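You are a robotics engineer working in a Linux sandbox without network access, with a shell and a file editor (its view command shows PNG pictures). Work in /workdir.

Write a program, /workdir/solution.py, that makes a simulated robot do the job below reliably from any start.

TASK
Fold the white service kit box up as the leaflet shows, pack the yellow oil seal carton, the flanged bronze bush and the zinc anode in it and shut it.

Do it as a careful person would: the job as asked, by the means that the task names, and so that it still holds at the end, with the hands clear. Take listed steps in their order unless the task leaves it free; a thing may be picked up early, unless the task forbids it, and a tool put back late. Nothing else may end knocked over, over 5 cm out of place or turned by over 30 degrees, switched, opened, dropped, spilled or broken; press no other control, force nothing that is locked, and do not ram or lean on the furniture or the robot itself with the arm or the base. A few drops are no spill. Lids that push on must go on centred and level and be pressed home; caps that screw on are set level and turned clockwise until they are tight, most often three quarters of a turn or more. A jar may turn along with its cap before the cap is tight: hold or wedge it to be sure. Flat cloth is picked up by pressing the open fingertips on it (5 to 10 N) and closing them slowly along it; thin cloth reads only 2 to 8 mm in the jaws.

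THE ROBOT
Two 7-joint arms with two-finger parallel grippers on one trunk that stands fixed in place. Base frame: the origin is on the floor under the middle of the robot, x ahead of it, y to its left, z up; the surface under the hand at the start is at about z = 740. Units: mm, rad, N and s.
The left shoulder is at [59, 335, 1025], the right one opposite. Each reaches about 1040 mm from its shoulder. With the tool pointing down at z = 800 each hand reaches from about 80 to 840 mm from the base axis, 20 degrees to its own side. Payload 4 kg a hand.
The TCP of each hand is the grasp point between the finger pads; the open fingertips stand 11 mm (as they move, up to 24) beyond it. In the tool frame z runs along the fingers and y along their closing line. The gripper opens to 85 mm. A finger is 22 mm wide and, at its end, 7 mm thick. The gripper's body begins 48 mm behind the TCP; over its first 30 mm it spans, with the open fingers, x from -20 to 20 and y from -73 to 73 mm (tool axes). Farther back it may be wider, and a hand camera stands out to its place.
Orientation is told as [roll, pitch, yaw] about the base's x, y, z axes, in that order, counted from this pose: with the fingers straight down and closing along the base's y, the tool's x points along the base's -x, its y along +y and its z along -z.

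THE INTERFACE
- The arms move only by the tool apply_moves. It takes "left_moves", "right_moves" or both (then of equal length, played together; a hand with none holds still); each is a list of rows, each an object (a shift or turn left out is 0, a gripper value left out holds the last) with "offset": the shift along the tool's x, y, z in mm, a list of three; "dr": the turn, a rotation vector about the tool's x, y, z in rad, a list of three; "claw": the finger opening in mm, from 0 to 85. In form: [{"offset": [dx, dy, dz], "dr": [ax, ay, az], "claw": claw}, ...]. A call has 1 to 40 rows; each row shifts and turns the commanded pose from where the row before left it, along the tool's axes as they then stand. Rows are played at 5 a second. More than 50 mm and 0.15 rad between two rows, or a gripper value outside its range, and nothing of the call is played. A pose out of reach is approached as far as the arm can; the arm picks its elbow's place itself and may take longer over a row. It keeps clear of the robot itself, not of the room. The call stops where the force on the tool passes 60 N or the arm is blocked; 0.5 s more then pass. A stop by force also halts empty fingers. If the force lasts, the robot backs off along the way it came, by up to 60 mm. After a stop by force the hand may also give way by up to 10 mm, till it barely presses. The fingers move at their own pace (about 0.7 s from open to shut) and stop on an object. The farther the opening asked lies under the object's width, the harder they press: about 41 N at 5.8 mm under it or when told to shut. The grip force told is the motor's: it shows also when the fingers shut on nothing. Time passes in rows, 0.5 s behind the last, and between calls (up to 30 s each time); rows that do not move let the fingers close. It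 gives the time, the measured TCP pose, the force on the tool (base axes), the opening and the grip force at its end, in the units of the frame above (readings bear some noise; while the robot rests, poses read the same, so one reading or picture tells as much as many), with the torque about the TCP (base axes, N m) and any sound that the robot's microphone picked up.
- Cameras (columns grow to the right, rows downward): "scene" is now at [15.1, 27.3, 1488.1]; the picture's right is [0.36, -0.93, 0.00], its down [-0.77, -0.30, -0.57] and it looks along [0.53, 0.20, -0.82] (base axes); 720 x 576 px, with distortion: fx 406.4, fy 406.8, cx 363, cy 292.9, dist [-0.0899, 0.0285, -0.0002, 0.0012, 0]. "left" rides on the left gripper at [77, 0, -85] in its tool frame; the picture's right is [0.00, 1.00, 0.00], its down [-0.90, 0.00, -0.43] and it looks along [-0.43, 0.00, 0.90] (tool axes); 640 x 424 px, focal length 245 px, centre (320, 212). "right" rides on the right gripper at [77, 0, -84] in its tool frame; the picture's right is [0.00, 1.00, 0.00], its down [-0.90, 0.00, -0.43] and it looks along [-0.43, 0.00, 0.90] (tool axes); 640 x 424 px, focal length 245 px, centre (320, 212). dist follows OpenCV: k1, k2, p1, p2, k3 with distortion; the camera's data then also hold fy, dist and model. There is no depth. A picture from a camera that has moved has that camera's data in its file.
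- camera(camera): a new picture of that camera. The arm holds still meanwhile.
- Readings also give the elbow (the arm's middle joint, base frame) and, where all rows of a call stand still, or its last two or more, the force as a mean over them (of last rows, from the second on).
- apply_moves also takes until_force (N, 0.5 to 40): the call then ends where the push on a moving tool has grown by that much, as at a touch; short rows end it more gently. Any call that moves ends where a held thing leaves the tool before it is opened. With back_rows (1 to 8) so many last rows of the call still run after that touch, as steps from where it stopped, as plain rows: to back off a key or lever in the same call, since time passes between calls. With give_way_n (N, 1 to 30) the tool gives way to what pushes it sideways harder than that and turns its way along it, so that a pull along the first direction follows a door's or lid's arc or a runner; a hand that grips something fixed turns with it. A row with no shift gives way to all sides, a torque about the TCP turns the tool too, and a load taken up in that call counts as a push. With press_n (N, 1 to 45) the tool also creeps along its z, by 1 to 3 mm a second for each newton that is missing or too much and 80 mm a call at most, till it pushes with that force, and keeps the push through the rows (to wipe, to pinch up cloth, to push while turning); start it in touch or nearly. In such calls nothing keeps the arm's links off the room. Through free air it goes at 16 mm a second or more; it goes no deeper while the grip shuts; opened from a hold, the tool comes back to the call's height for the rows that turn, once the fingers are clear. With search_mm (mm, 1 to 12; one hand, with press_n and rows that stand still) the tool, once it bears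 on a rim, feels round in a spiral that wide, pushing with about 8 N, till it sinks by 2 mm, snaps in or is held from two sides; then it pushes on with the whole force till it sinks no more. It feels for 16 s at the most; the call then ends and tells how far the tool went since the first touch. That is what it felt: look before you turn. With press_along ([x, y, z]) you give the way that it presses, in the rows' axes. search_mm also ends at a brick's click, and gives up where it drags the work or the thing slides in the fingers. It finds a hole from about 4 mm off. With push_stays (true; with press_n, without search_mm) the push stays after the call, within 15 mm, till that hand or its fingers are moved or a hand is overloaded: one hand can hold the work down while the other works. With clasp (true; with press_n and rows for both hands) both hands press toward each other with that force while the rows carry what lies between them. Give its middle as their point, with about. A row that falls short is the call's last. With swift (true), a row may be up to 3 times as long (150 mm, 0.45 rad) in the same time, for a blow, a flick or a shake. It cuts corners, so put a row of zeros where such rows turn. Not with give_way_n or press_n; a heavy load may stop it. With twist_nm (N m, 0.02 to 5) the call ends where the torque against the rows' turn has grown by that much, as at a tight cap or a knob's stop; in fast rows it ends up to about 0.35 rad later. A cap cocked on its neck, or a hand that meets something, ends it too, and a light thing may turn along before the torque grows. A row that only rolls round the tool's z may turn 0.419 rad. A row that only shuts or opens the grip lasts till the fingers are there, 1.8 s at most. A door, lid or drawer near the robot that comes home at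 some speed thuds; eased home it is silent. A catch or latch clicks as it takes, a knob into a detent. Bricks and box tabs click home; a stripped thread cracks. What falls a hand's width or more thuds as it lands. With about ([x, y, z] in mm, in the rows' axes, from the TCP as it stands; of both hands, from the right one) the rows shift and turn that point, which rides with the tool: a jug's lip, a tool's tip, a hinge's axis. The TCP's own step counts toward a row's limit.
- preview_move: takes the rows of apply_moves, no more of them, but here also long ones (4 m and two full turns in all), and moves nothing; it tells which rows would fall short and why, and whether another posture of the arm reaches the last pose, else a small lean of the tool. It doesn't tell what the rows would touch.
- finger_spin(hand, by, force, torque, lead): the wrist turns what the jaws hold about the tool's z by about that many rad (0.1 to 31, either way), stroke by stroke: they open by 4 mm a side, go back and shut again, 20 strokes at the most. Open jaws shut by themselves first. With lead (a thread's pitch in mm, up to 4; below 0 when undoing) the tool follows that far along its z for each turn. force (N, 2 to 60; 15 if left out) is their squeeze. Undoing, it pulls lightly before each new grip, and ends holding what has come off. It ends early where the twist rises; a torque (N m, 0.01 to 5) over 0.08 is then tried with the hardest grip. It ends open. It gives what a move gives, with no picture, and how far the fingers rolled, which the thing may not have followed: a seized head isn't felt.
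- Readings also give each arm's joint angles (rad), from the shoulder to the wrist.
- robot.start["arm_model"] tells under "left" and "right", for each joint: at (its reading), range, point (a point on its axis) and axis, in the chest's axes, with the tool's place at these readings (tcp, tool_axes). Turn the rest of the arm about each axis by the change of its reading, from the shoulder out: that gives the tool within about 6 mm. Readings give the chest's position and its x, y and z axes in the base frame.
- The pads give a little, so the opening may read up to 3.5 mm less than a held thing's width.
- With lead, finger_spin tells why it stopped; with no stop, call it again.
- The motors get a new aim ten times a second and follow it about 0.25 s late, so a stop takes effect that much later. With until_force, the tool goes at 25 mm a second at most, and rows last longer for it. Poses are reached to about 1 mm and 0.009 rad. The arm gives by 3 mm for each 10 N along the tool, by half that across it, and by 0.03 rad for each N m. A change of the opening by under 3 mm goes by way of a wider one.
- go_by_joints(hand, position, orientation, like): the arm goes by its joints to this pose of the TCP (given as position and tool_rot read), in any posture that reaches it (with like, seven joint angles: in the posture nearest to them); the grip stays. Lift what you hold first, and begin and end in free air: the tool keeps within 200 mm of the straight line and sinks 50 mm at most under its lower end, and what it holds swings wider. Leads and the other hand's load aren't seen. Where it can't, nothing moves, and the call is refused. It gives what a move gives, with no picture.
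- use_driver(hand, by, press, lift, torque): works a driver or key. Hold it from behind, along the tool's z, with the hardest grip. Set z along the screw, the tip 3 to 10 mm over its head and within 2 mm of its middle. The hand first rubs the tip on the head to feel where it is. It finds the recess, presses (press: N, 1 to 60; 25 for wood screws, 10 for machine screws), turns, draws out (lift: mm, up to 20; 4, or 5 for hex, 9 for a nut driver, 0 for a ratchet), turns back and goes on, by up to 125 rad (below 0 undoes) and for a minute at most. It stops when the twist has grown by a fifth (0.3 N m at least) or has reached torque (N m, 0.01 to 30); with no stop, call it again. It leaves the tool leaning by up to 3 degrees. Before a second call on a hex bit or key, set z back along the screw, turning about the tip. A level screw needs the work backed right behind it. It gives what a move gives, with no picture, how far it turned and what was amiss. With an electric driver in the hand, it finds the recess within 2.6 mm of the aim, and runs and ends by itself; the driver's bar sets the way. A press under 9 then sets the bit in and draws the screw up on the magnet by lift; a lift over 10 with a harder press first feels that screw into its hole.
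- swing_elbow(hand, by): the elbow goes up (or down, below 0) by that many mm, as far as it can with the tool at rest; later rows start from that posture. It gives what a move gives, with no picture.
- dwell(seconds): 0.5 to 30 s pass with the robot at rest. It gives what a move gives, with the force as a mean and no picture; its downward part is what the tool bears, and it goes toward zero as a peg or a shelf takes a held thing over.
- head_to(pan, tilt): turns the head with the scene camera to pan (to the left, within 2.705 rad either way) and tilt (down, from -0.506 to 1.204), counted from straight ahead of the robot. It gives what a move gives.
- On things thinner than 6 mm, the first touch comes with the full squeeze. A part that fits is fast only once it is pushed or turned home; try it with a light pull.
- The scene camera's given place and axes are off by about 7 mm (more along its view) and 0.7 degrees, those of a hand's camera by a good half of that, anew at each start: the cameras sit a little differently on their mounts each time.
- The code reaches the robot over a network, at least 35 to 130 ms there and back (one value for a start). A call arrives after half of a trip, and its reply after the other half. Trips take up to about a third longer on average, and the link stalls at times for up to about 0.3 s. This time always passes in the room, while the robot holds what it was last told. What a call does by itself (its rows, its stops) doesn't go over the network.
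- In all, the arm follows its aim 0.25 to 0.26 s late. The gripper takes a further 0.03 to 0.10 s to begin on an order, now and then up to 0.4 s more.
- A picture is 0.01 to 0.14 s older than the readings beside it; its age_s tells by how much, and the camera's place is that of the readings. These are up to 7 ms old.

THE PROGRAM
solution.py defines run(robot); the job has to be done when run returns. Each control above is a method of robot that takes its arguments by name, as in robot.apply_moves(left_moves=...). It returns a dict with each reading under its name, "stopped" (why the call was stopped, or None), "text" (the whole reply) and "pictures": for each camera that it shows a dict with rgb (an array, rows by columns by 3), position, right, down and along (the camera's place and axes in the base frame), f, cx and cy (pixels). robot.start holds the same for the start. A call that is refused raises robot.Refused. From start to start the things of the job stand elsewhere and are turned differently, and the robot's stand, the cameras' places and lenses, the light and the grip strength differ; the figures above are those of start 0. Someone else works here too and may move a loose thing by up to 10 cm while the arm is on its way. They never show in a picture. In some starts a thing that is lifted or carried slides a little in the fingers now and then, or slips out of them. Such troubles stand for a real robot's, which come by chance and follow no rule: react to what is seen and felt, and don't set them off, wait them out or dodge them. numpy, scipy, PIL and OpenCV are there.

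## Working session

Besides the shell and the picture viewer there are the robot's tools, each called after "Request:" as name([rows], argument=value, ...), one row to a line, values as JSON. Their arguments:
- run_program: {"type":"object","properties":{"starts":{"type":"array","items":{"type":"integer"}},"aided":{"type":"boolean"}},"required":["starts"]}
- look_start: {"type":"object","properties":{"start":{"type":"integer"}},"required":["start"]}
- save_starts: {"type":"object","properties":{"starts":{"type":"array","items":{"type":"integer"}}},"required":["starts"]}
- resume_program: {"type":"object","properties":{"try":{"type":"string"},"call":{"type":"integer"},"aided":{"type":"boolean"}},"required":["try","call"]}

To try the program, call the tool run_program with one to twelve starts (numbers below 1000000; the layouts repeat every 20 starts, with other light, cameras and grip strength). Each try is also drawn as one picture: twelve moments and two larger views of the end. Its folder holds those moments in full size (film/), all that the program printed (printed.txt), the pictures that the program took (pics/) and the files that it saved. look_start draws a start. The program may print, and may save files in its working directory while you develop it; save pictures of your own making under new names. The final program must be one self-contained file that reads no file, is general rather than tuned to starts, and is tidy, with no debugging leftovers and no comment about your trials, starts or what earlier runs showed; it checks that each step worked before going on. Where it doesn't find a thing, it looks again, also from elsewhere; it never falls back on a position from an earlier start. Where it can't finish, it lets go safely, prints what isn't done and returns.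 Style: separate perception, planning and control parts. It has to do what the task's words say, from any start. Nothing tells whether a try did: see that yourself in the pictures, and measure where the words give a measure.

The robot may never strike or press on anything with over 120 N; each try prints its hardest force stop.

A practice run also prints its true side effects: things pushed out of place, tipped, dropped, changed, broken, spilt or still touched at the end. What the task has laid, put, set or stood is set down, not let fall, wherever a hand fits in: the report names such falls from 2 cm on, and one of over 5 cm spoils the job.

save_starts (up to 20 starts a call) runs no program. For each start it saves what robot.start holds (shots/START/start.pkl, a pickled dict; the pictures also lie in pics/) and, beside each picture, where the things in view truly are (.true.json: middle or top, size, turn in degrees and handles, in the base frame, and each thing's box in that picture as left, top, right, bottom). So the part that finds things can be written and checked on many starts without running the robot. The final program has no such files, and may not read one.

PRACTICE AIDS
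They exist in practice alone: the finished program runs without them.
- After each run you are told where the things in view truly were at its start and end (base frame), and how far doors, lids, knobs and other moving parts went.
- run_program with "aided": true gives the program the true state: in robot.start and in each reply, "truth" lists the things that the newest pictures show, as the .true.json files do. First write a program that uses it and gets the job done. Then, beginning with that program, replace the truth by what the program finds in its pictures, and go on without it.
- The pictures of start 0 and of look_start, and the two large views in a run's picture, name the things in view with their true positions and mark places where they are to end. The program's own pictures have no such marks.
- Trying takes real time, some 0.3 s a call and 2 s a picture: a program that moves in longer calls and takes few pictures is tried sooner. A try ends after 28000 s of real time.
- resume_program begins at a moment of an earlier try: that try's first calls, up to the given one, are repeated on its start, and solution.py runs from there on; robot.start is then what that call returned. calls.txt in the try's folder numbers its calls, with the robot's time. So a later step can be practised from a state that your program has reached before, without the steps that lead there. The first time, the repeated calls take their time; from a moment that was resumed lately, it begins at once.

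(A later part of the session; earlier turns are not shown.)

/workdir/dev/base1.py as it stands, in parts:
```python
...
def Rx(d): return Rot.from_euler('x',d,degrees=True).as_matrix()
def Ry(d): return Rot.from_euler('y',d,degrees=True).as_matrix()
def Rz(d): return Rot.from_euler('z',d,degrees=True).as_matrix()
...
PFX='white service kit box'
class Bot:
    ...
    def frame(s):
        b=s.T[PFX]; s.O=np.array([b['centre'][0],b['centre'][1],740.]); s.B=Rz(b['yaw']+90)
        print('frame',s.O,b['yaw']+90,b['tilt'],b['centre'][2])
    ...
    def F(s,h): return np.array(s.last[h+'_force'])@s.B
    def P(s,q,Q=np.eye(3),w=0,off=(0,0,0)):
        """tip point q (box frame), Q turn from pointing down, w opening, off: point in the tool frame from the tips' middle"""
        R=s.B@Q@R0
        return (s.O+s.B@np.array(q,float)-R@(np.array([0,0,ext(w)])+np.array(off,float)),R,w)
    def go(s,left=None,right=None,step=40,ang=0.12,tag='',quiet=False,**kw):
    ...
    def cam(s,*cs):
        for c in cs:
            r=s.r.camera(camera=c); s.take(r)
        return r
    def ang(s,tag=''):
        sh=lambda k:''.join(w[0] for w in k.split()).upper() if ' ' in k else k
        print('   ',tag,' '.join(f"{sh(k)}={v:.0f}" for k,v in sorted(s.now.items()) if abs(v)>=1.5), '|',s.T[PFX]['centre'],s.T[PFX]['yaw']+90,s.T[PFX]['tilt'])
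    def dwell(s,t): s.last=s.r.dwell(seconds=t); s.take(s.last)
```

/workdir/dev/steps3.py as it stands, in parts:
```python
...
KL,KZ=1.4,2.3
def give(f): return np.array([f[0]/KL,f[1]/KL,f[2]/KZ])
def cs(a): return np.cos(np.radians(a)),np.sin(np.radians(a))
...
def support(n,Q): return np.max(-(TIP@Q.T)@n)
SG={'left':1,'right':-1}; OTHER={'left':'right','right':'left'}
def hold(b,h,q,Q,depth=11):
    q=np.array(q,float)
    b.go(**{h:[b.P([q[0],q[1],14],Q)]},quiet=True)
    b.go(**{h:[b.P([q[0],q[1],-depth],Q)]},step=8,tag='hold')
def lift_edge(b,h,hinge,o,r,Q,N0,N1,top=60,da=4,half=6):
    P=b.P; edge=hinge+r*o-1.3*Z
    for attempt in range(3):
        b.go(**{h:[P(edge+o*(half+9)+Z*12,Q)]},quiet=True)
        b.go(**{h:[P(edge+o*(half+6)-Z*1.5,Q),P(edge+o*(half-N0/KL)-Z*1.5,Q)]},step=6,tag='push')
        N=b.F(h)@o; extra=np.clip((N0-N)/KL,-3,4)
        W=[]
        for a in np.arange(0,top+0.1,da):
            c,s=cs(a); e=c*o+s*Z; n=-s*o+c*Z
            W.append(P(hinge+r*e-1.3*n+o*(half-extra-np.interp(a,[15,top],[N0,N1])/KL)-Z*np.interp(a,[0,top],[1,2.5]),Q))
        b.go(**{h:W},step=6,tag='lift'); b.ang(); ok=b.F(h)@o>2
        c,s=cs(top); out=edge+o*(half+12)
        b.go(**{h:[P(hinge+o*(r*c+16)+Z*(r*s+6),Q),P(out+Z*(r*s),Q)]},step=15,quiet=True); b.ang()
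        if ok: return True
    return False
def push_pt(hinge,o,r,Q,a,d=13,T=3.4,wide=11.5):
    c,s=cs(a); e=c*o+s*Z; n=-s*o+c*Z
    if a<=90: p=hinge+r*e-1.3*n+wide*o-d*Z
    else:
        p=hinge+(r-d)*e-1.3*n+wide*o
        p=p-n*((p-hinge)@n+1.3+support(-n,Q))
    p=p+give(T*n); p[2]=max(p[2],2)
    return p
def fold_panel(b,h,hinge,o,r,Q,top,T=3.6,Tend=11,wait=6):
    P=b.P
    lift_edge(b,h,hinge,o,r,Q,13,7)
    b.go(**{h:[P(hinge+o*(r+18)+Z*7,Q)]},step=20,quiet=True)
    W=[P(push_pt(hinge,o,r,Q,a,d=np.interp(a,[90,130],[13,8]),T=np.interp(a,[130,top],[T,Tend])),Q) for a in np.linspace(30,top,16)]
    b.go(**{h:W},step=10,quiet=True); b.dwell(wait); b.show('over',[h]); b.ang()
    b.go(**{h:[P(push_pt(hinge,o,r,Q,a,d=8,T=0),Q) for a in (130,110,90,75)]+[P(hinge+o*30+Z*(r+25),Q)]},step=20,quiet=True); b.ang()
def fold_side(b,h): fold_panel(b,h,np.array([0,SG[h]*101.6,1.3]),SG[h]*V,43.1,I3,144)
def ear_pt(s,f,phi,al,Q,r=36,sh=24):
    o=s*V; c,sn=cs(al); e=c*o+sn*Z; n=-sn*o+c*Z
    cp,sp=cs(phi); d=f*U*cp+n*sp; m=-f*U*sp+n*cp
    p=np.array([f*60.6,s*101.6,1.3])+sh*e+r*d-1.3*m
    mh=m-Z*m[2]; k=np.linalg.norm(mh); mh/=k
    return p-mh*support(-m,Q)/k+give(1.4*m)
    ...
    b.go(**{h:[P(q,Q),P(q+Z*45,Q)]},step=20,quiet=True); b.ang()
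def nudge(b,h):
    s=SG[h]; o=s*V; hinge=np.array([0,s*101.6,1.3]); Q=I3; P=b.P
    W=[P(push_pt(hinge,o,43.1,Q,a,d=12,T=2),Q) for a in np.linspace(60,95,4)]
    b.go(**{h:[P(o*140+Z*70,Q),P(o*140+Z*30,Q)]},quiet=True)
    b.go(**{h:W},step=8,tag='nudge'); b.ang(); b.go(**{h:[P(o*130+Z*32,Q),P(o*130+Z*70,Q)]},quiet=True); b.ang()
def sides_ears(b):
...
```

```bash
cd /workdir; python3 - <<'E'
s=open('dev/steps3.py').read()
a=s.index('def ear_pt'); e=s.index('def nudge')
s=s[:a]+'''def ear_pt(s,f,phi,Q,r=36,z=9):
    cp,sp=cs(phi); d=f*U*cp-s*V*sp; m=-f*U*sp-s*V*cp
    p=np.array([f*60.6,s*102.2,z])+r*d-1.3*m
    return p-m*support(-m,Q)+give(1.4*m)
def fold_ear(b,h,f,top=160):
    s=SG[h]; P=b.P; tilt=lambda p:Rx(-s*np.interp(p,[0,50,100],[6,6,0]))
    p0=np.array([f*96,s*134,9.])
    b.go(**{h:[P(p0+Z*58,tilt(0)),P(p0,tilt(0))]},step=30,quiet=True)
    W=[P(ear_pt(s,f,p,tilt(p)),tilt(p)) for p in np.linspace(0,top,16)]
    b.go(**{h:W+[W[-1]]*14},step=12,tag='ear'); b.ang()
    q=ear_pt(s,f,top-30,I3)
    b.go(**{h:[P(q,I3),P(q+Z*58,I3)]},step=20,quiet=True); b.ang()
'''+s[e:]
open('dev/steps3.py','w').write(s)
E
cat > dev/e18.py <<'E'
def run(robot):
    b=Bot(robot); b.cam('scene'); b.frame(); b.ang(); P=b.P; h='left'; f=-1; s=1
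    tilt=lambda p:Rx(-s*np.interp(p,[0,50,100],[6,6,0]))
    p0=np.array([f*96,s*134,9.])
    b.go(**{h:[P(p0+Z*58,tilt(0)),P(p0,tilt(0))]},step=30,quiet=True)
    W=[P(ear_pt(s,f,p,tilt(p)),tilt(p)) for p in np.linspace(0,160,16)]
    for w in W[:4]+W[4::2]+W[-1:]:
        b.go(left=w,step=12); b.ang()
    b.dwell(2); q=ear_pt(s,f,130,I3)
    b.go(**{h:[P(q,I3),P(q+Z*58,I3)]},step=20,quiet=True); b.ang()
    fold_ear(b,'left',1)
E
cat dev/base1.py dev/steps3.py dev/e18.py > solution.py
```

```text
(no output)
```

Request:
resume_program(try="017_start8", call=24, aided=true)

```text
start 8: the program ran to its end; ended at 80 s after 18 calls; force stops 0; side effects: kit box is still touched; picture: runs/019_start8/film.png
truly, at the start (base frame, mm): white service kit box middle [449.0, 151.0, 741.0], turned -91.0 degrees; yellow oil seal carton middle [484.0, -127.0, 753.0], turned -95.0 degrees; white service kit box inside top [450.0, 151.0, 743.0], turned -91.0 degrees; flanged bronze bush middle [402.0, -119.0, 755.0], turned -95.0 degrees; zinc anode middle [323.0, -112.0, 753.0], turned -95.0 degrees; orange towel middle [630.0, -391.0, 761.0]; white service kit box back wall middle [534.0, 149.0, 741.0], turned to -0.0 degrees (shut 90.0, open 0.0); white service kit box lid middle [615.0, 147.0, 741.0], turned to -0.0 degrees (shut 90.0, open 0.0); white service kit box left back ear middle [537.0, 271.0, 741.0], turned to 0.0 degrees (shut 90.0, open 0.0); white service kit box left side middle [452.0, 274.0, 741.0], turned to 0.0 degrees (shut 90.0, open 0.0); white service kit box left lid wing middle [620.0, 259.0, 741.0], turned to 0.0 degrees (shut 90.0, open 0.0); white service kit box right back ear middle [531.0, 26.0, 741.0],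 turned to 0.0 degrees (shut 90.0, open 0.0); white service kit box front wall middle [363.0, 153.0, 741.0], turned to -0.0 degrees (shut 90.0, open 0.0); white service kit box right side middle [446.0, 28.0, 741.0], turned to 0.0 degrees (shut 90.0, open 0.0); white service kit box right lid wing middle [615.0, 34.0, 741.0], turned to 0.0 degrees (shut 90.0, open 0.0); white service kit box lid flap middle [691.0, 145.0, 741.0], turned to 0.0 degrees (shut 90.0, open 0.0)
truly, at the end (base frame, mm): white service kit box middle [450.0, 153.0, 741.0], turned -91.0 degrees; yellow oil seal carton middle [484.0, -127.0, 753.0], turned -95.0 degrees; white service kit box inside top [452.0, 153.0, 743.0], turned -91.0 degrees; flanged bronze bush middle [402.0, -119.0, 755.0], turned -95.0 degrees; zinc anode middle [323.0, -112.0, 753.0], turned -95.0 degrees; white service kit box right side middle [448.0, 49.0, 763.0], turned to 83.7 degrees (shut 90.0, open 0.0); white service kit box left back ear middle [514.0, 238.0, 770.0], turned to 87.8 degrees (shut 90.0, open 0.0); white service kit box left side middle [453.0, 262.0, 762.0], turned to 68.4 degrees (shut 90.0, open 0.0); white service kit box back wall middle [536.0, 151.0, 741.0], turned to 0.1 degrees (shut 90.0, open 0.0); white service kit box front wall middle [364.0, 155.0, 742.0], turned to 0.0 degrees (shut 90.0, open 0.0); white service kit box right back ear middle [532.0, 44.0, 762.0], turned to -7.3 degrees (shut 90.0, open 0.0); white service kit box right front ear middle [360.0, 48.0, 762.0], turned to -7.3 degrees (shut 90.0, open 0.0); white service kit box wall top middle [339.0, 156.0, 742.0], turned to -0.0 degrees (shut 90.0, open 0.0); white service kit box left front ear middle [389.0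, 239.0, 771.0], turned to 85.8 degrees (shut 90.0, open 0.0); white service kit box inner wall middle [315.0, 156.0, 742.0], turned to -0.0 degrees (shut 90.0, open 0.0); white service kit box left lid wing middle [622.0, 262.0, 742.0], turned to -0.0 degrees (shut 90.0, open 0.0)
truly, parts that move: white service kit box back wall turns from 90 (shut) to 0 (open) degrees: -0 at the start, -0 to 0.1 on the way, 0.1 at the end; white service kit box lid turns from 90 (shut) to 0 (open) degrees: -0 at the start, -0.1 to -0 on the way, -0.1 at the end; white service kit box left back ear turns from 90 (shut) to 0 (open) degrees: 0 at the start, -5.1 to 155.8 on the way, 87.8 at the end; white service kit box left side turns from 90 (shut) to 0 (open) degrees: 0 at the start, 0 to 89.9 on the way, 68.4 at the end; white service kit box left lid wing turns from 90 (shut) to 0 (open) degrees: 0 at the start, 0 to 0 on the way, -0 at the end; white service kit box right back ear turns from 90 (shut) to 0 (open) degrees: 0 at the start, -7.3 to 0 on the way, -7.3 at the end; white service kit box front wall turns from 90 (shut) to 0 (open) degrees: -0 at the start, -0 to -0 on the way, 0 at the end; white service kit box right side turns from 90 (shut) to 0 (open) degrees: 0 at the start, 0 to 83.7 on the way, 83.7 at the end
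frame [450. 152. 740.] -1.0 0 741.0
     LBE=-5 LFE=-5 LS=83 RBE=-7 RFE=-7 RS=84 | [450.0, 152.0, 741.0] -1.0 0
 t=55.6 | l [-97 112   9] e[-1 -1  0] F[0 0 1] w0 
     LBE=-5 LFE=8 LS=85 RBE=-7 RFE=-7 RS=84 | [450.0, 152.0, 741.0] -1.0 0
 t=56.5 | l [-100  107   10] e[-1 -1  1] F[0 1 0] w0 
     LBE=-5 LFE=15 LS=87 RBE=-7 RFE=-7 RS=84 | [450.0, 152.0, 741.0] -1.0 0
 t=57.2 | l [-100  101   10] e[-1 -1  1] F[0 1 0] w0 
     LBE=-5 LFE=23 LS=89 RBE=-7 RFE=-7 RS=84 | [450.0, 152.0, 741.0] -1.0 0
 t=58.0 | l [-100   95    9] e[-1 -1  0] F[-1  0  0] w0 
     LBE=-5 LFE=32 LS=90 RBE=-7 RFE=-7 RS=84 | [450.0, 152.0, 741.0] -1.0 0
 t=58.9 | l [-99  89  10] e[-1 -1  1] F[-1  1  1] w0 
     LBE=-5 LFE=41 LS=90 RBE=-7 RFE=-7 RS=84 | [450.0, 152.0, 741.0] -1.0 0
 t=59.9 | l [-91  76  10] e[-1 -1  1] F[-2  1  1] w0 
     LBE=-5 LFE=61 LS=90 RBE=-7 RFE=-7 RS=84 | [450.0, 152.0, 741.0] -1.0 0
 t=60.9 | l [-76  66  10] e[-1 -1  1] F[-1  0  0] w0 
     LBE=-5 LFE=85 LS=88 RBE=-7 RFE=-7 RS=84 | [450.0, 152.0, 741.0] -1.0 0
 t=61.9 | l [-65  63   9] e[-1 -1  0] F[ 0 -1  0] w0 
     LBE=-5 LFE=102 LS=87 RBE=-7 RFE=-7 RS=84 | [450.0, 152.0, 741.0] -1.0 0
 t=62.9 | l [-52  63  10] e[-1 -1  1] F[-1  0  0] w0 
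     LBE=-5 LFE=122 LS=84 RBE=-7 RFE=-7 RS=84 | [450.0, 152.0, 741.0] -1.0 0
 t=63.9 | l [-38  69  10] e[ 0 -1  1] F[ 0 -1  0] w0 
     LBE=-5 LFE=144 LS=80 RBE=-7 RFE=-7 RS=84 | [450.0, 152.0, 741.0] -1.0 0
 t=64.7 | l [-32  74  10] e[ 0 -2  1] F[0 0 0] w0 
     LBE=-5 LFE=153 LS=77 RBE=-7 RFE=-7 RS=84 | [450.0, 152.0, 741.0] -1.0 0
     LBE=-5 LFE=86 LS=76 RBE=-7 RFE=-7 RS=84 | [450.0, 153.0, 741.0] -1.0 0
ear t=77.9 | l [31 75 10] e[-1  0  1] F[ 0 -1  0] w0 
     LBE=156 LFE=86 LS=77 RBE=-7 RFE=-7 RS=84 | [450.0, 153.0, 741.0] -1.0 0
     LBE=88 LFE=86 LS=68 RBE=-7 RFE=-7 RS=84 | [450.0, 153.0, 741.0] -1.0 0
```

```bash
cd /workdir; python3 - <<'E'
s=open('dev/steps3.py').read()
s=s.replace('''    q=ear_pt(s,f,top-30,I3)
    b.go(**{h:[P(q,I3),P(q+Z*58,I3)]},step=20,quiet=True); b.ang()
''','''    W=[ear_pt(s,f,p,I3) for p in (135,110,85,62)]
    b.go(**{h:[P(q,I3) for q in W+[W[-1]+Z*58]]},step=30,quiet=True); b.ang()
''')
open('dev/steps3.py','w').write(s)
E
cat > dev/steps4.py <<'E'
def chain(a,t,i,r):
    p=np.array([-64.1,0,1.3])
    for L,g in ((43.1,a),(7,a+t),(r,a+t+i)):
        c,s=cs(g); p=p+L*(-c*U+s*Z); n=s*U+c*Z
    return p-1.3*n,n
def front(b):
    P=b.P; Q=Rz(90); H=Ry(15)@Rx(-12)@Rz(180); v=-20*V; hinge=np.array([-64.1,0,1.3])+v; o=-U
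    b.go(left=[P([60,120,150],Rz(90)),P([50,90,120],Rz(170)),P([35,45,90],H)],right=[P([-60,-100,150],Rz(-90)),P([-120,-60,120],Rz(-180)),P([-175,-20,90],Q)],ang=0.149,tag='turn')
    hold(b,'left',[35,45],H); b.cam('scene')
    lift_edge(b,'right',hinge,o,91.5,Q,10,4,top=60,da=3)
    b.go(right=[P(hinge+o*108+Z*20,Q)],step=20,quiet=True); b.ang()
    W=[P(push_pt(hinge,o,91.5,Q,a,T=3),Q) for a in np.linspace(22,90,9)]
    b.go(right=W,step=12,tag='up'); b.ang()
    for ts in ((10,20,30),(40,50),(60,68,76)):
        W=[]
        for t in ts:
            p,n=chain(90,t,10,32); W.append(P(p+v-n*support(-n,Q)+give(6*n),Q))
        b.go(right=W,step=8,tag='over'); b.ang()
    b.cam('scene','right'); b.ang()
    def pin(i,F=7,out=-66):
        p,n=chain(90,90,i,32); w=p[0]-out
        return P(p+v-U*w/2+give(F*n)*[0,0,1],Q,w)
    b.go(right=[pin(-5,out=-76)]*5,step=8,tag='open'); b.ang(); b.cam('right'); b.ang()
    for i in (10,30,45,60,70,80,90):
        b.go(right=[pin(i,out=np.interp(i,[10,30],[-72,-66]))]*2,step=8,tag=f'i{i}'); b.ang()
    b.go(right=[P(v+[-60.6,0,12],Q,3)]*5,step=8,tag='pinch'); b.ang(); b.cam('scene','right'); b.ang()
    b.go(right=[P(v+[-60.6,0,12],Q,30)]*3+[P(v+[-60.6,0,70],Q,30)],tag='off'); b.ang(); b.cam('right'); b.ang()
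E
cat > dev/e17.py <<'E'
def run(robot):
    b=Bot(robot); b.cam('scene'); b.frame(); sides_ears(b); b.frame(); front(b)
E
cat dev/base1.py dev/steps3.py dev/steps4.py dev/e17.py > solution.py
```

```text
(no output)
```

Request:
run_program(starts=[8], aided=true)

```text
start 8: the program ran to its end; ended at 180 s after 84 calls; force stops 0; side effects: kit box is still touched; picture: runs/020_start8/film.png
truly, at the start (base frame, mm): white service kit box middle [449.0, 151.0, 741.0], turned -91.0 degrees; yellow oil seal carton middle [484.0, -127.0, 753.0], turned -95.0 degrees; white service kit box inside top [450.0, 151.0, 743.0], turned -91.0 degrees; flanged bronze bush middle [402.0, -119.0, 755.0], turned -95.0 degrees; zinc anode middle [323.0, -112.0, 753.0], turned -95.0 degrees; orange towel middle [630.0, -391.0, 761.0]; white service kit box back wall middle [534.0, 149.0, 741.0], turned to -0.0 degrees (shut 90.0, open 0.0); white service kit box lid middle [615.0, 147.0, 741.0], turned to -0.0 degrees (shut 90.0, open 0.0); white service kit box left back ear middle [537.0, 271.0, 741.0], turned to 0.0 degrees (shut 90.0, open 0.0); white service kit box left side middle [452.0, 274.0, 741.0], turned to 0.0 degrees (shut 90.0, open 0.0); white service kit box left lid wing middle [620.0, 259.0, 741.0], turned to 0.0 degrees (shut 90.0, open 0.0); white service kit box right back ear middle [531.0, 26.0, 741.0], turned to 0.0 degrees (shut 90.0, open 0.0); white service kit box front wall middle [363.0, 153.0, 741.0], turned to -0.0 degrees (shut 90.0, open 0.0); white service kit box right side middle [446.0, 28.0, 741.0], turned to 0.0 degrees (shut 90.0, open 0.0); white service kit box right lid wing middle [615.0, 34.0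, 741.0], turned to 0.0 degrees (shut 90.0, open 0.0); white service kit box lid flap middle [691.0, 145.0, 741.0], turned to 0.0 degrees (shut 90.0, open 0.0)
truly, at the end (base frame, mm): white service kit box middle [454.0, 151.0, 741.0], turned -91.0 degrees; yellow oil seal carton middle [484.0, -127.0, 753.0], turned -95.0 degrees; white service kit box inside top [456.0, 151.0, 743.0], turned -91.0 degrees; flanged bronze bush middle [402.0, -119.0, 755.0], turned -95.0 degrees; zinc anode middle [323.0, -112.0, 753.0], turned -95.0 degrees; white service kit box left back ear middle [517.0, 230.0, 765.0], turned to 86.8 degrees (shut 90.0, open 0.0); white service kit box left side middle [455.0, 255.0, 763.0], turned to 83.6 degrees (shut 90.0, open 0.0); white service kit box back wall middle [540.0, 150.0, 741.0], turned to 0.3 degrees (shut 90.0, open 0.0); white service kit box right front ear middle [392.0, 75.0, 766.0], turned to 88.5 degrees (shut 90.0, open 0.0); white service kit box front wall middle [368.0, 152.0, 742.0], turned to -0.0 degrees (shut 90.0, open 0.0); white service kit box left front ear middle [393.0, 228.0, 766.0], turned to 86.8 degrees (shut 90.0, open 0.0); white service kit box wall top middle [343.0, 152.0, 742.0], turned to -0.0 degrees (shut 90.0, open 0.0); white service kit box inner wall middle [319.0, 152.0, 742.0], turned to 0.0 degrees (shut 90.0, open 0.0); white service kit box right side middle [453.0, 47.0, 763.0], turned to 84.5 degrees (shut 90.0, open 0.0); white service kit box right back ear middle [514.0, 71.0, 765.0], turned to 89.1 degrees (shut 90.0, open 0.0); white service kit box lid middle [620.0, 149.0, 742.0], turned to -0.2 degrees (shut 90.0, open 0.0)
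truly, parts that move: white service kit box back wall turns from 90 (shut) to 0 (open) degrees: -0 at the start, -0 to 0.3 on the way, 0.3 at the end; white service kit box lid turns from 90 (shut) to 0 (open) degrees: -0 at the start, -0.2 to -0 on the way, -0.2 at the end; white service kit box left back ear turns from 90 (shut) to 0 (open) degrees: 0 at the start, -18 to 154.8 on the way, 86.8 at the end; white service kit box left side turns from 90 (shut) to 0 (open) degrees: 0 at the start, 0 to 142.4 on the way, 83.6 at the end; white service kit box left lid wing turns from 90 (shut) to 0 (open) degrees: 0 at the start, 0 to 0 on the way, -0 at the end; white service kit box right back ear turns from 90 (shut) to 0 (open) degrees: 0 at the start, -22.2 to 156.3 on the way, 89.1 at the end; white service kit box front wall turns from 90 (shut) to 0 (open) degrees: -0 at the start, -0.1 to -0 on the way, -0 at the end; white service kit box right side turns from 90 (shut) to 0 (open) degrees: 0 at the start, 0 to 144 on the way, 84.5 at the end
[-156  -18    1] e[-2  2  3] F[-2 -1  2] w0 
lift t=155.1 | r [-111  -19   79] e[-1  2  1] F[-1  0  0] w0 
     LBE=87 LFE=87 LS=84 RBE=89 RFE=88 | [454.0, 151.0, 741.0] -1.0 0
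     LBE=87 LFE=87 LS=84 RBE=89 RFE=88 | [454.0, 151.0, 741.0] -1.0 0
   resync right
     LBE=87 LFE=87 LS=84 RBE=89 RFE=88 | [454.0, 151.0, 741.0] -1.0 0
up t=162.3 | r [-73 -22  79] e[ 1 -2 -1] F[ 0 -1  0] w0 
     LBE=87 LFE=87 LS=84 RBE=89 RFE=88 RS=84 | [454.0, 151.0, 741.0] -1.0 0
over t=164.3 | r [-41 -21  77] e[ 0 -1  0] F[0 0 0] w0 
     LBE=87 LFE=87 LS=84 RBE=89 RFE=88 RS=84 | [454.0, 151.0, 741.0] -1.0 0
over t=165.3 | r [-31 -21  66] e[ 0 -1 -1] F[0 0 0] w0 
     LBE=87 LFE=87 LS=84 RBE=89 RFE=88 RS=84 | [454.0, 151.0, 741.0] -1.0 0
over t=166.5 | r [-25 -21  47] e[ 0 -1  0] F[0 0 0] w0 
     LBE=87 LFE=87 LS=84 RBE=89 RFE=88 RS=84 | [454.0, 151.0, 741.0] -1.0 0
     LBE=87 LFE=87 LS=84 RBE=89 RFE=88 RS=84 | [454.0, 151.0, 741.0] -1.0 0
open t=168.9 | r [-51 -21  46] e[ 0 -1  0] F[-1  1  0] w51 
     LBE=87 LFE=87 LS=84 RBE=89 RFE=88 RS=84 | [454.0, 151.0, 741.0] -1.0 0
     LBE=87 LFE=87 LS=84 RBE=89 RFE=88 RS=84 | [454.0, 151.0, 741.0] -1.0 0
i10 t=170.0 | r [-48 -21  37] e[ 0 -1  0] F[ 0 -1  1] w47 
     LBE=87 LFE=87 LS=84 RBE=89 RFE=88 RS=84 | [454.0, 151.0, 741.0] -1.0 0
i30 t=171.2 | r [-46 -21  26] e[ 1 -1 -1] F[0 0 1] w37 
     LBE=87 LFE=87 LS=84 RBE=89 RFE=88 RS=84 | [454.0, 151.0, 741.0] -1.0 0
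i45 t=172.2 | r [-48 -21  20] e[ 1 -1 -1] F[0 0 0] w32 
     LBE=87 LFE=87 LS=84 RBE=89 RFE=88 RS=84 | [454.0, 151.0, 741.0] -1.0 0
i60 t=173.2 | r [-51 -20  15] e[ 2  0 -1] F[-1  0  0] w26 
     LBE=87 LFE=87 LS=84 RBE=89 RFE=88 RS=84 | [454.0, 151.0, 741.0] -1.0 0
i70 t=174.2 | r [-54 -21  13] e[ 2 -1 -1] F[-1  0  0] w21 
     LBE=87 LFE=87 LS=84 RBE=89 RFE=88 RS=84 | [454.0, 151.0, 741.0] -1.0 0
i80 t=175.2 | r [-56 -21  12] e[ 2 -1  0] F[0 0 0] w16 
     LBE=87 LFE=87 LS=84 RBE=89 RFE=88 RS=84 | [454.0, 151.0, 741.0] -1.0 0
i90 t=176.3 | r [-59 -20  11] e[ 1  0 -1] F[0 0 0] w10 
     LBE=87 LFE=87 LS=84 RBE=89 RFE=88 RS=84 | [454.0, 151.0, 741.0] -1.0 0
pinch t=178.1 | r [-59 -20  11] e[ 1  0 -1] F[ 0  0 -1] w2 
     LBE=87 LFE=87 LS=84 RBE=89 RFE=88 RS=84 | [454.0, 151.0, 741.0] -1.0 0
     LBE=87 LFE=87 LS=84 RBE=89 RFE=88 RS=84 | [454.0, 151.0, 741.0] -1.0 0
off t=180.1 | r [-58 -20  70] e[3 0 0] F[0 0 0] w31 
     LBE=87 LFE=87 LS=84 RBE=89 RFE=88 RS=84 | [454.0, 151.0, 741.0] -1.0 0
     LBE=87 LFE=87 LS=84 RBE=89 RFE=88 RS=84 | [454.0, 151.0, 741.0] -1.0 0
```

```bash
cd /workdir; cut -c1-150 runs/020_start8/printed.txt | sed -n '20,62p'; sed -n 44,52p runs/020_start8/calls.txt
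```

```text
     LBE=-5 LFE=87 LS=77 RBE=-8 RFE=-8 RS=84 | [450.0, 152.0, 741.0] -1.0 0
ear t=75.7 | l [32 75 10] e[1 0 1] F[1 0 0] w0 
     LBE=155 LFE=87 LS=78 RBE=-8 RFE=-8 RS=84 | [450.0, 152.0, 741.0] -1.0 0
     LBE=87 LFE=87 LS=78 RBE=-8 RFE=-8 RS=84 | [450.0, 152.0, 741.0] -1.0 0
nudge t=81.6 | l [ -1 115  33] e[-1  5  1] F[0 9 0] w0 
     LBE=87 LFE=87 LS=92 RBE=-8 RFE=-8 RS=84 | [450.0, 152.0, 741.0] -1.0 0
     LBE=87 LFE=87 LS=84 RBE=-8 RFE=-8 RS=84 | [450.0, 152.0, 741.0] -1.0 0
hold t=88.2 | l [ 0 44  2] e[ 0 -1 13] F[-5  2 28] w0 
ear t=97.8 | r [ 32 -75   9] e[0 1 0] F[0 1 0] w0 
     LBE=87 LFE=87 LS=84 RBE=156 RFE=-8 RS=77 | [450.0, 152.0, 741.0] -1.0 0
     LBE=87 LFE=87 LS=84 RBE=89 RS=76 | [450.0, 152.0, 741.0] -1.0 0
ear t=108.8 | r [-32 -75   9] e[0 1 0] F[-1  0  0] w0 
     LBE=87 LFE=87 LS=84 RBE=89 RFE=158 RS=78 | [450.0, 152.0, 741.0] -1.0 0
     LBE=87 LFE=87 LS=84 RBE=89 RFE=89 RS=77 | [450.0, 152.0, 741.0] -1.0 0
nudge t=114.0 | r [   1 -113   32] e[ 1 -3  0] F[-1 -8  1] w0 
     LBE=87 LFE=87 LS=84 RBE=89 RFE=89 RS=92 | [450.0, 152.0, 741.0] -1.0 0
     LBE=87 LFE=87 LS=84 RBE=89 RFE=89 RS=84 | [450.0, 152.0, 741.0] -1.0 0
     LBE=87 LFE=87 LS=84 RBE=89 RFE=89 RS=84 | [450.0, 152.0, 742.0] -1.0 0
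frame [450. 152. 740.] -1.0 0 742.0
turn t=125.3 | l [33 45 91] e[-1  0  1] F[1 0 0] w0 | r [-175  -20   91] e[0 0 1] F[0 0 0] w0 
hold t=128.5 | l [34 46  5] e[-1  1 16] F[-7  3 29] w0 
push t=131.6 | r [-160  -20   -1] e[-5  0  1] F[-8 -2  4] w0 
lift t=136.4 | r [-112  -19   78] e[0 1 0] F[0 0 0] w0 
     LBE=87 LFE=87 LS=84 RBE=89 RFE=88 | [453.0, 151.0, 741.0] -1.0 0
     LBE=87 LFE=87 LS=84 RBE=89 RFE=88 | [453.0, 151.0, 741.0] -1.0 0
   resync right
push t=141.0 | r [-158  -22    0] e[-3 -2  1] F[-3 -1  0] w0 
lift t=145.8 | r [-112  -22   79] e[-2 -2  1] F[ 0  0 -1] w0 
     LBE=87 LFE=87 LS=84 RBE=89 RFE=88 | [453.0, 151.0, 741.0] -1.0 0
   resync right
     LBE=87 LFE=87 LS=84 RBE=89 RFE=88 | [453.0, 151.0, 741.0] -1.0 0
   resync right
push t=150.2 | r [-156  -18    1] e[-2  2  3] F[-2 -1  2] w0 
lift t=155.1 | r [-111  -19   79] e[-1  2  1] F[-1  0  0] w0 
     LBE=87 LFE=87 LS=84 RBE=89 RFE=88 | [454.0, 151.0, 741.0] -1.0 0
     LBE=87 LFE=87 LS=84 RBE=89 RFE=88 | [454.0, 151.0, 741.0] -1.0 0
   resync right
     LBE=87 LFE=87 LS=84 RBE=89 RFE=88 | [454.0, 151.0, 741.0] -1.0 0
up t=162.3 | r [-73 -22  79] e[ 1 -2 -1] F[ 0 -1  0] w0 
     LBE=87 LFE=87 LS=84 RBE=89 RFE=88 RS=84 | [454.0, 151.0, 741.0] -1.0 0
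over t=164.3 | r [-41 -21  77] e[ 0 -1  0] F[0 0 0] w0 
     LBE=87 LFE=87 LS=84 RBE=89 RFE=88 RS=84 | [454.0, 151.0, 741.0] -1.0 0
over t=165.3 | r [-31 -21  66] e[ 0 -1 -1] F[0 0 0] w0 
44 114.0 s apply_moves
45 115.0 s apply_moves
46 118.0 s apply_moves
47 118.1 s camera
48 125.3 s apply_moves
49 127.1 s apply_moves
50 128.5 s apply_moves
51 128.6 s camera
52 129.8 s apply_moves
```

```bash
cd /workdir; python3 - <<'E'
s=open('dev/steps3.py').read()
a=s.index('def hold'); e=s.index('def lift_edge')
s=s[:a]+'''def hold(b,h,q,Q,brace=np.zeros(3),N=33):
    q=np.array([q[0],q[1],support(-Z,Q)+2.6])
    b.go(**{h:[b.P(q+Z*10,Q)]},quiet=True)
    c=q-Z*9; b.go(**{h:[b.P(c,Q)]},step=8,tag='hold')
    for k in range(2):
        d=N*Z+brace-b.F(h)
        if np.linalg.norm(d)<4: break
        c=c-give(d); b.go(**{h:[b.P(c,Q)]},step=8,tag='hold')
'''+s[e:]
open('dev/steps3.py','w').write(s)
s=open('dev/steps4.py').read()
s=s.replace("hold(b,'left',[35,45],H)","hold(b,'left',[35,45],H,brace=5*U)").replace("lift_edge(b,'right',hinge,o,91.5,Q,10,4,top=60,da=3)","if not lift_edge(b,'right',hinge,o,91,Q,14,9,top=60,da=3): return")
a=s.index("    b.go(left=[P([60,120,150]"); e=s.index("    hold(b")
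open('dev/steps4.py','w').write(s[:a]+"    if turn:"+s[a+3:].replace("XX",""))
s=open('dev/steps4.py').read().replace("def front(b)","def front(b,turn=True)")
open('dev/steps4.py','w').write(s)
E
cat > dev/e18.py <<'E'
def run(robot):
    b=Bot(robot); b.cam('scene'); b.frame(); front(b,False)
E
cat dev/base1.py dev/steps3.py dev/steps4.py dev/e18.py > solution.py; sed -n 6,10p dev/steps4.py | cut -c1-120
```

```text
def front(b,turn=True):
    P=b.P; Q=Rz(90); H=Ry(15)@Rx(-12)@Rz(180); v=-20*V; hinge=np.array([-64.1,0,1.3])+v; o=-U
    if turn: b.go(left=[P([60,120,150],Rz(90)),P([50,90,120],Rz(170)),P([35,45,90],H)],right=[P([-60,-100,150],Rz(-90)),
    hold(b,'left',[35,45],H,brace=5*U); b.cam('scene')
    if not lift_edge(b,'right',hinge,o,91,Q,14,9,top=60,da=3): return
```

Request:
resume_program(try="020_start8", call=48, aided=true)

```text
start 8: the program ran to its end; ended at 155 s after 18 calls; force stops 0; side effects: kit box is still touched; picture: runs/021_start8/film.png
truly, at the start (base frame, mm): white service kit box middle [449.0, 151.0, 741.0], turned -91.0 degrees; yellow oil seal carton middle [484.0, -127.0, 753.0], turned -95.0 degrees; white service kit box inside top [450.0, 151.0, 743.0], turned -91.0 degrees; flanged bronze bush middle [402.0, -119.0, 755.0], turned -95.0 degrees; zinc anode middle [323.0, -112.0, 753.0], turned -95.0 degrees; orange towel middle [630.0, -391.0, 761.0]; white service kit box back wall middle [534.0, 149.0, 741.0], turned to -0.0 degrees (shut 90.0, open 0.0); white service kit box lid middle [615.0, 147.0, 741.0], turned to -0.0 degrees (shut 90.0, open 0.0); white service kit box left back ear middle [537.0, 271.0, 741.0], turned to 0.0 degrees (shut 90.0, open 0.0); white service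 kit box left side middle [452.0, 274.0, 741.0], turned to 0.0 degrees (shut 90.0, open 0.0); white service kit box left lid wing middle [620.0, 259.0, 741.0], turned to 0.0 degrees (shut 90.0, open 0.0); white service kit box right back ear middle [531.0, 26.0, 741.0], turned to 0.0 degrees (shut 90.0, open 0.0); white service kit box front wall middle [363.0, 153.0, 741.0], turned to -0.0 degrees (shut 90.0, open 0.0); white service kit box right side middle [446.0, 28.0, 741.0], turned to 0.0 degrees (shut 90.0, open 0.0); white service kit box right lid wing middle [615.0, 34.0, 741.0], turned to 0.0 degrees (shut 90.0, open 0.0); white service kit box lid flap middle [691.0, 145.0, 741.0], turned to 0.0 degrees (shut 90.0, open 0.0)
truly, at the end (base frame, mm): white service kit box middle [452.0, 151.0, 741.0], turned -90.0 degrees; yellow oil seal carton middle [484.0, -127.0, 753.0], turned -95.0 degrees; white service kit box inside top [454.0, 151.0, 743.0], turned -90.0 degrees; flanged bronze bush middle [402.0, -119.0, 755.0], turned -95.0 degrees; zinc anode middle [323.0, -112.0, 753.0], turned -95.0 degrees; white service kit box left back ear middle [514.0, 231.0, 765.0], turned to 87.0 degrees (shut 90.0, open 0.0); white service kit box left side middle [452.0, 255.0, 763.0], turned to 83.6 degrees (shut 90.0, open 0.0); white service kit box back wall middle [538.0, 151.0, 741.0], turned to 0.3 degrees (shut 90.0, open 0.0); white service kit box left front ear middle [390.0, 228.0, 766.0], turned to 88.3 degrees (shut 90.0, open 0.0); white service kit box inner wall middle [317.0, 151.0, 743.0], turned to -0.8 degrees (shut 90.0, open 0.0); white service kit box wall top middle [341.0, 151.0, 743.0], turned to -1.1 degrees (shut 90.0, open 0.0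); white service kit box right back ear middle [514.0, 72.0, 765.0], turned to 87.7 degrees (shut 90.0, open 0.0); white service kit box front wall middle [366.0, 151.0, 742.0], turned to 1.7 degrees (shut 90.0, open 0.0); white service kit box lid middle [618.0, 152.0, 742.0], turned to -0.2 degrees (shut 90.0, open 0.0); white service kit box left lid wing middle [621.0, 264.0, 742.0], turned to -0.0 degrees (shut 90.0, open 0.0); white service kit box right front ear middle [391.0, 75.0, 766.0], turned to 88.4 degrees (shut 90.0, open 0.0)
truly, parts that move: white service kit box back wall turns from 90 (shut) to 0 (open) degrees: -0 at the start, -0 to 0.3 on the way, 0.3 at the end; white service kit box lid turns from 90 (shut) to 0 (open) degrees: -0 at the start, -0.2 to -0 on the way, -0.2 at the end; white service kit box left back ear turns from 90 (shut) to 0 (open) degrees: 0 at the start, -18 to 155.2 on the way, 87 at the end; white service kit box left side turns from 90 (shut) to 0 (open) degrees: 0 at the start, 0 to 142.5 on the way, 83.6 at the end; white service kit box left lid wing turns from 90 (shut) to 0 (open) degrees: 0 at the start, 0 to 0 on the way, -0 at the end; white service kit box right back ear turns from 90 (shut) to 0 (open) degrees: 0 at the start, -22.8 to 156.4 on the way, 87.7 at the end; white service kit box front wall turns from 90 (shut) to 0 (open) degrees: -0 at the start, -0 to 1.7 on the way, 1.7 at the end; white service kit box right side turns from 90 (shut) to 0 (open) degrees: 0 at the start, 0 to 144.2 on the way, 84.6 at the end
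frame [450. 152. 740.] -1.0 0 741.0
hold t=124.4 | l [35 46  6] e[0 1 1] F[-1  0  4] w0 
hold t=125.5 | l [35 47  5] e[ 4  1 13] F[-2  3 27] w0 
hold t=126.2 | l [35 47  5] e[ 9 -1 16] F[ 3 -1 30] w0 
push t=129.2 | r [-161  -19    0] e[-9  1  1] F[-10  -1   3] w0 
lift t=134.0 | r [-107  -20   76] e[0 0 0] F[0 0 0] w0 
     LBE=87 LFE=88 LS=84 RBE=88 RFE=88 | [451.0, 152.0, 741.0] -1.0 0
     LBE=87 LFE=88 LS=84 RBE=88 RFE=88 | [451.0, 152.0, 741.0] -1.0 0
push t=138.6 | r [-159  -20    0] e[-8  0  1] F[-9 -1  4] w0 
lift t=143.4 | r [-107  -20   77] e[-1  0  0] F[0 0 0] w0 
     LBE=87 LFE=88 LS=84 RBE=88 RFE=88 | [452.0, 152.0, 741.0] 0.0 0
     LBE=87 LFE=88 LS=84 RBE=88 RFE=88 | [452.0, 152.0, 741.0] 0.0 0
push t=148.0 | r [-158  -20    0] e[-7  0  1] F[-8 -2  5] w0 
lift t=152.8 | r [-108  -20   78] e[-1  0  1] F[0 1 0] w0 
     FW=2 LBE=87 LFE=88 LS=84 RBE=88 RFE=88 | [452.0, 151.0, 741.0] 0.0 0
     FW=2 LBE=87 LFE=88 LS=84 RBE=88 RFE=88 | [452.0, 151.0, 741.0] 0.0 0
```

```bash
cd /workdir; cat > dev/e18.py <<'E'
def run(robot):
    b=Bot(robot); b.cam('scene'); b.frame(); P=b.P
    Q=Rz(90); H=Ry(15)@Rx(-12)@Rz(180); v=-20*V; hinge=np.array([-64.1,0,1.3])+v; o=-U; h='right'; r=91; half=6; N0=14
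    hold(b,'left',[35,45],H,brace=5*U)
    edge=hinge+r*o-1.3*Z
    b.go(**{h:[P(edge+o*(half+9)+Z*12,Q)]},quiet=True)
    b.go(**{h:[P(edge+o*(half+6)-Z*1.5,Q),P(edge+o*(half-N0/KL)-Z*1.5,Q)]},step=6,tag='push')
    N=b.F(h)@o; extra=np.clip((N0-N)/KL,-3,4)
    b.cam('right')
    for a in np.arange(0,31,3):
        c,s=cs(a); e=c*o+s*Z; n=-s*o+c*Z
        b.go(right=P(hinge+r*e-1.3*n+o*(half-extra-N0/KL)-Z*1,Q),tag=f'a{a}'); print('      ',{k:b.now.get(k) for k in ('front wall','wall top','inner wall')})
        if a in (6,15): b.cam('right')
E
cat dev/base1.py dev/steps3.py dev/steps4.py dev/e18.py > solution.py
```

```text
(no output)
```

Request:
resume_program(try="020_start8", call=48, aided=true)

```text
start 8: the program ran to its end; ended at 139 s after 21 calls; force stops 0; side effects: kit box is still touched; picture: runs/022_start8/film.png
truly, at the start (base frame, mm): white service kit box middle [449.0, 151.0, 741.0], turned -91.0 degrees; yellow oil seal carton middle [484.0, -127.0, 753.0], turned -95.0 degrees; white service kit box inside top [450.0, 151.0, 743.0], turned -91.0 degrees; flanged bronze bush middle [402.0, -119.0, 755.0], turned -95.0 degrees; zinc anode middle [323.0, -112.0, 753.0], turned -95.0 degrees; orange towel middle [630.0, -391.0, 761.0]; white service kit box back wall middle [534.0, 149.0, 741.0], turned to -0.0 degrees (shut 90.0, open 0.0); white service kit box lid middle [615.0, 147.0, 741.0], turned to -0.0 degrees (shut 90.0, open 0.0); white service kit box left back ear middle [537.0, 271.0, 741.0], turned to 0.0 degrees (shut 90.0, open 0.0); white service kit box left side middle [452.0, 274.0, 741.0], turned to 0.0 degrees (shut 90.0, open 0.0); white service kit box left lid wing middle [620.0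, 259.0, 741.0], turned to 0.0 degrees (shut 90.0, open 0.0); white service kit box right back ear middle [531.0, 26.0, 741.0], turned to 0.0 degrees (shut 90.0, open 0.0); white service kit box front wall middle [363.0, 153.0, 741.0], turned to -0.0 degrees (shut 90.0, open 0.0); white service kit box right side middle [446.0, 28.0, 741.0], turned to 0.0 degrees (shut 90.0, open 0.0); white service kit box right lid wing middle [615.0, 34.0, 741.0], turned to 0.0 degrees (shut 90.0, open 0.0); white service kit box lid flap middle [691.0, 145.0, 741.0], turned to 0.0 degrees (shut 90.0, open 0.0)
truly, at the end (base frame, mm): white service kit box middle [451.0, 152.0, 741.0], turned -91.0 degrees; yellow oil seal carton middle [484.0, -127.0, 753.0], turned -95.0 degrees; white service kit box inside top [453.0, 152.0, 743.0], turned -91.0 degrees; flanged bronze bush middle [402.0, -119.0, 755.0], turned -95.0 degrees; zinc anode middle [323.0, -112.0, 753.0], turned -95.0 degrees; white service kit box left back ear middle [514.0, 231.0, 765.0], turned to 87.0 degrees (shut 90.0, open 0.0); white service kit box left side middle [453.0, 256.0, 763.0], turned to 83.6 degrees (shut 90.0, open 0.0); white service kit box inner wall middle [316.0, 154.0, 742.0], turned to -0.4 degrees (shut 90.0, open 0.0); white service kit box back wall middle [537.0, 151.0, 741.0], turned to 0.4 degrees (shut 90.0, open 0.0); white service kit box wall top middle [341.0, 154.0, 742.0], turned to -0.5 degrees (shut 90.0, open 0.0); white service kit box front wall middle [365.0, 153.0, 742.0], turned to 0.8 degrees (shut 90.0, open 0.0); white service kit box left front ear middle [391.0, 230.0, 766.0], turned to 88.3 degrees (shut 90.0, open 0.0); white service kit box right front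 ear middle [389.0, 76.0, 766.0], turned to 88.4 degrees (shut 90.0, open 0.0); white service kit box right back ear middle [512.0, 72.0, 765.0], turned to 87.7 degrees (shut 90.0, open 0.0); white service kit box lid middle [617.0, 150.0, 742.0], turned to -0.1 degrees (shut 90.0, open 0.0); white service kit box left lid wing middle [622.0, 263.0, 742.0], turned to -0.0 degrees (shut 90.0, open 0.0)
truly, parts that move: white service kit box back wall turns from 90 (shut) to 0 (open) degrees: -0 at the start, -0 to 0.4 on the way, 0.4 at the end; white service kit box lid turns from 90 (shut) to 0 (open) degrees: -0 at the start, -0.1 to -0 on the way, -0.1 at the end; white service kit box left back ear turns from 90 (shut) to 0 (open) degrees: 0 at the start, 0 to 87.1 on the way, 87 at the end; white service kit box left side turns from 90 (shut) to 0 (open) degrees: 0 at the start, 0 to 83.6 on the way, 83.6 at the end; white service kit box left lid wing turns from 90 (shut) to 0 (open) degrees: 0 at the start, 0 to 0 on the way, -0 at the end; white service kit box right back ear turns from 90 (shut) to 0 (open) degrees: 0 at the start, 0 to 87.8 on the way, 87.7 at the end; white service kit box front wall turns from 90 (shut) to 0 (open) degrees: -0 at the start, -0 to 13.6 on the way, 0.8 at the end; white service kit box right side turns from 90 (shut) to 0 (open) degrees: 0 at the start, 0 to 0 on the way, 0 at the end
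frame [450. 152. 740.] -1.0 0 741.0
hold t=124.4 | l [35 46  6] e[0 1 1] F[-1  0  3] w0 
hold t=125.4 | l [35 46  5] e[ 4  1 14] F[-2  2 27] w0 
hold t=126.2 | l [35 46  5] e[ 8  0 16] F[ 2  0 32] w0 
push t=129.0 | r [-161  -20    0] e[-9  0  1] F[-10  -2   4] w0 
a0 t=129.9 | r [-160  -20    0] e[-11   0   1] F[-13  -2   5] w0 
       {'front wall': -0.0, 'wall top': -0.0, 'inner wall': -0.0}
a3 t=130.8 | r [-159  -21    0] e[-10  -1  -4] F[-13  -3   0] w0 
       {'front wall': 0.3, 'wall top': -0.0, 'inner wall': -0.0}
a6 t=131.6 | r [-159  -21    5] e[-10  -1  -3] F[-14  -2   1] w0 
       {'front wall': 1.5, 'wall top': 2.3, 'inner wall': 2.1}
a9 t=132.4 | r [-158  -22   11] e[-10  -1  -2] F[-13  -3   2] w0 
       {'front wall': 2.9, 'wall top': 4.6, 'inner wall': 4.2}
a12 t=133.3 | r [-156  -22   15] e[-9 -1 -3] F[-11  -3   1] w0 
       {'front wall': 4.0, 'wall top': 6.4, 'inner wall': 5.9}
a15 t=134.1 | r [-155  -22   21] e[-9 -1 -2] F[-11  -2   0] w0 
       {'front wall': 6.1, 'wall top': 8.0, 'inner wall': 7.4}
a18 t=135.0 | r [-153  -22   25] e[-9 -1 -2] F[-10  -3   2] w0 
       {'front wall': 7.6, 'wall top': 9.7, 'inner wall': 9.0}
a21 t=135.8 | r [-151  -22   30] e[-8 -1 -2] F[-11  -3   3] w0 
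       {'front wall': 9.2, 'wall top': 11.6, 'inner wall': 10.7}
a24 t=136.6 | r [-149  -22   35] e[-8 -1 -1] F[-10  -3   2] w0 
       {'front wall': 11.1, 'wall top': 13.0, 'inner wall': 11.9}
a27 t=137.4 | r [-147  -21   39] e[-8 -1 -1] F[-10  -3   2] w0 
       {'front wall': 13.6, 'wall top': 13.7, 'inner wall': 12.5}
a30 t=139.0 | r [-138  -20   45] e[-1  0  1] F[ 1 -1  0] w0 
       {'front wall': 0.8, 'wall top': -0.5, 'inner wall': -0.4}
```

```bash
cd /workdir; python3 - <<'E'
s=open('dev/steps3.py').read()
a=s.index('def lift_edge'); e=s.index('def push_pt')
s=s[:a]+'''def lift_edge(b,h,hinge,o,r,Q,N,T,top=60,da=5,half=6,dbg=False):
    P=b.P; edge=hinge+r*o-1.3*Z
    for attempt in range(3):
        b.go(**{h:[P(edge+o*(half+9)+Z*12,Q)]},quiet=True)
        b.go(**{h:[P(edge+o*(half+6)-Z*1.0,Q),P(edge+o*(half-1-N/KL)-Z*1.0,Q)]},step=6,tag='push')
        extra=1+np.clip((N-b.F(h)@o)/KL,-3,4)
        W=[]
        for a in np.arange(0,top+0.1,da):
            c,s=cs(a); e=c*o+s*Z; n=-s*o+c*Z
            W.append(P(hinge+(r-extra)*e-1.3*n+o*half+give(-N*e+T*min(1,a/15)*n),Q))
        if dbg:
            for w in W[1::2]: b.go(**{h:w},step=6); b.ang()
        b.go(**{h:W[-1:] if dbg else W},step=6,tag='lift'); b.ang(); ok=b.F(h)@e>3
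        c,s=cs(top); out=edge+o*(half+12)
        b.go(**{h:[P(hinge+o*(r*c+16)+Z*(r*s+6),Q),P(out+Z*(r*s),Q)]},step=15,quiet=True); b.ang()
        if ok: return True
    return False
'''+s[e:]
s=s.replace("lift_edge(b,h,hinge,o,r,Q,13,7)","lift_edge(b,h,hinge,o,r,Q,max(13,2.8*T),T)")
open('dev/steps3.py','w').write(s)
s=open('dev/steps4.py').read()
a=s.index("    if not lift_edge"); e=s.index("    for ts in")
s=s[:a]+'''    if not lift_edge(b,'right',hinge+43.2*o,o,48.7,Q,16,5.7,top=75): return
    b.go(right=[P(hinge+o*110+Z*3,Q)],step=20,quiet=True); b.ang()
    W=[]
    for a in np.linspace(13,100,14):
        c,s=cs(a); p=push_pt(hinge,o,89.5,Q,a,d=15,T=3)
        W.append(P(p-give(np.interp(a,[30,70],[6,0])*(c*o+s*Z)),Q))
    for k in (0,4,7,10):
        b.go(right=W[k:k+(4 if k in(0,10) else 3)],step=10,tag='up'); b.ang()
'''+s[e:]
s=s.replace("brace=5*U","brace=8*U,N=36").replace("((10,20,30),(40,50),(60,68,76))","((20,30),(40,50),(60,68,76))")
open('dev/steps4.py','w').write(s)
s=open('dev/base1.py').read()
s=s.replace('''for k,v in sorted(s.now.items()) if abs(v)>=1.5)''','''for k,v in sorted(s.now.items()) if abs(v)>=1.5 and abs(v-s.seen.get(k,0))>=1.5)''').replace('''s.T[PFX]['tilt'])
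    def dwell''','''s.T[PFX]['tilt'])
        for k,v in s.now.items():
            if abs(v-s.seen.get(k,0))>=1.5: s.seen[k]=v
    def dwell''').replace("s.T={}","s.T={}; s.seen={}").replace("if abs(v)>=1.5 and abs(v-","if abs(v-")
open('dev/base1.py','w').write(s)
E
cat > dev/e18.py <<'E'
def run(robot):
    b=Bot(robot); b.cam('scene'); b.frame(); front(b,False)
E
cat dev/base1.py dev/steps3.py dev/steps4.py dev/e18.py > solution.py
```

```text
(no output)
```

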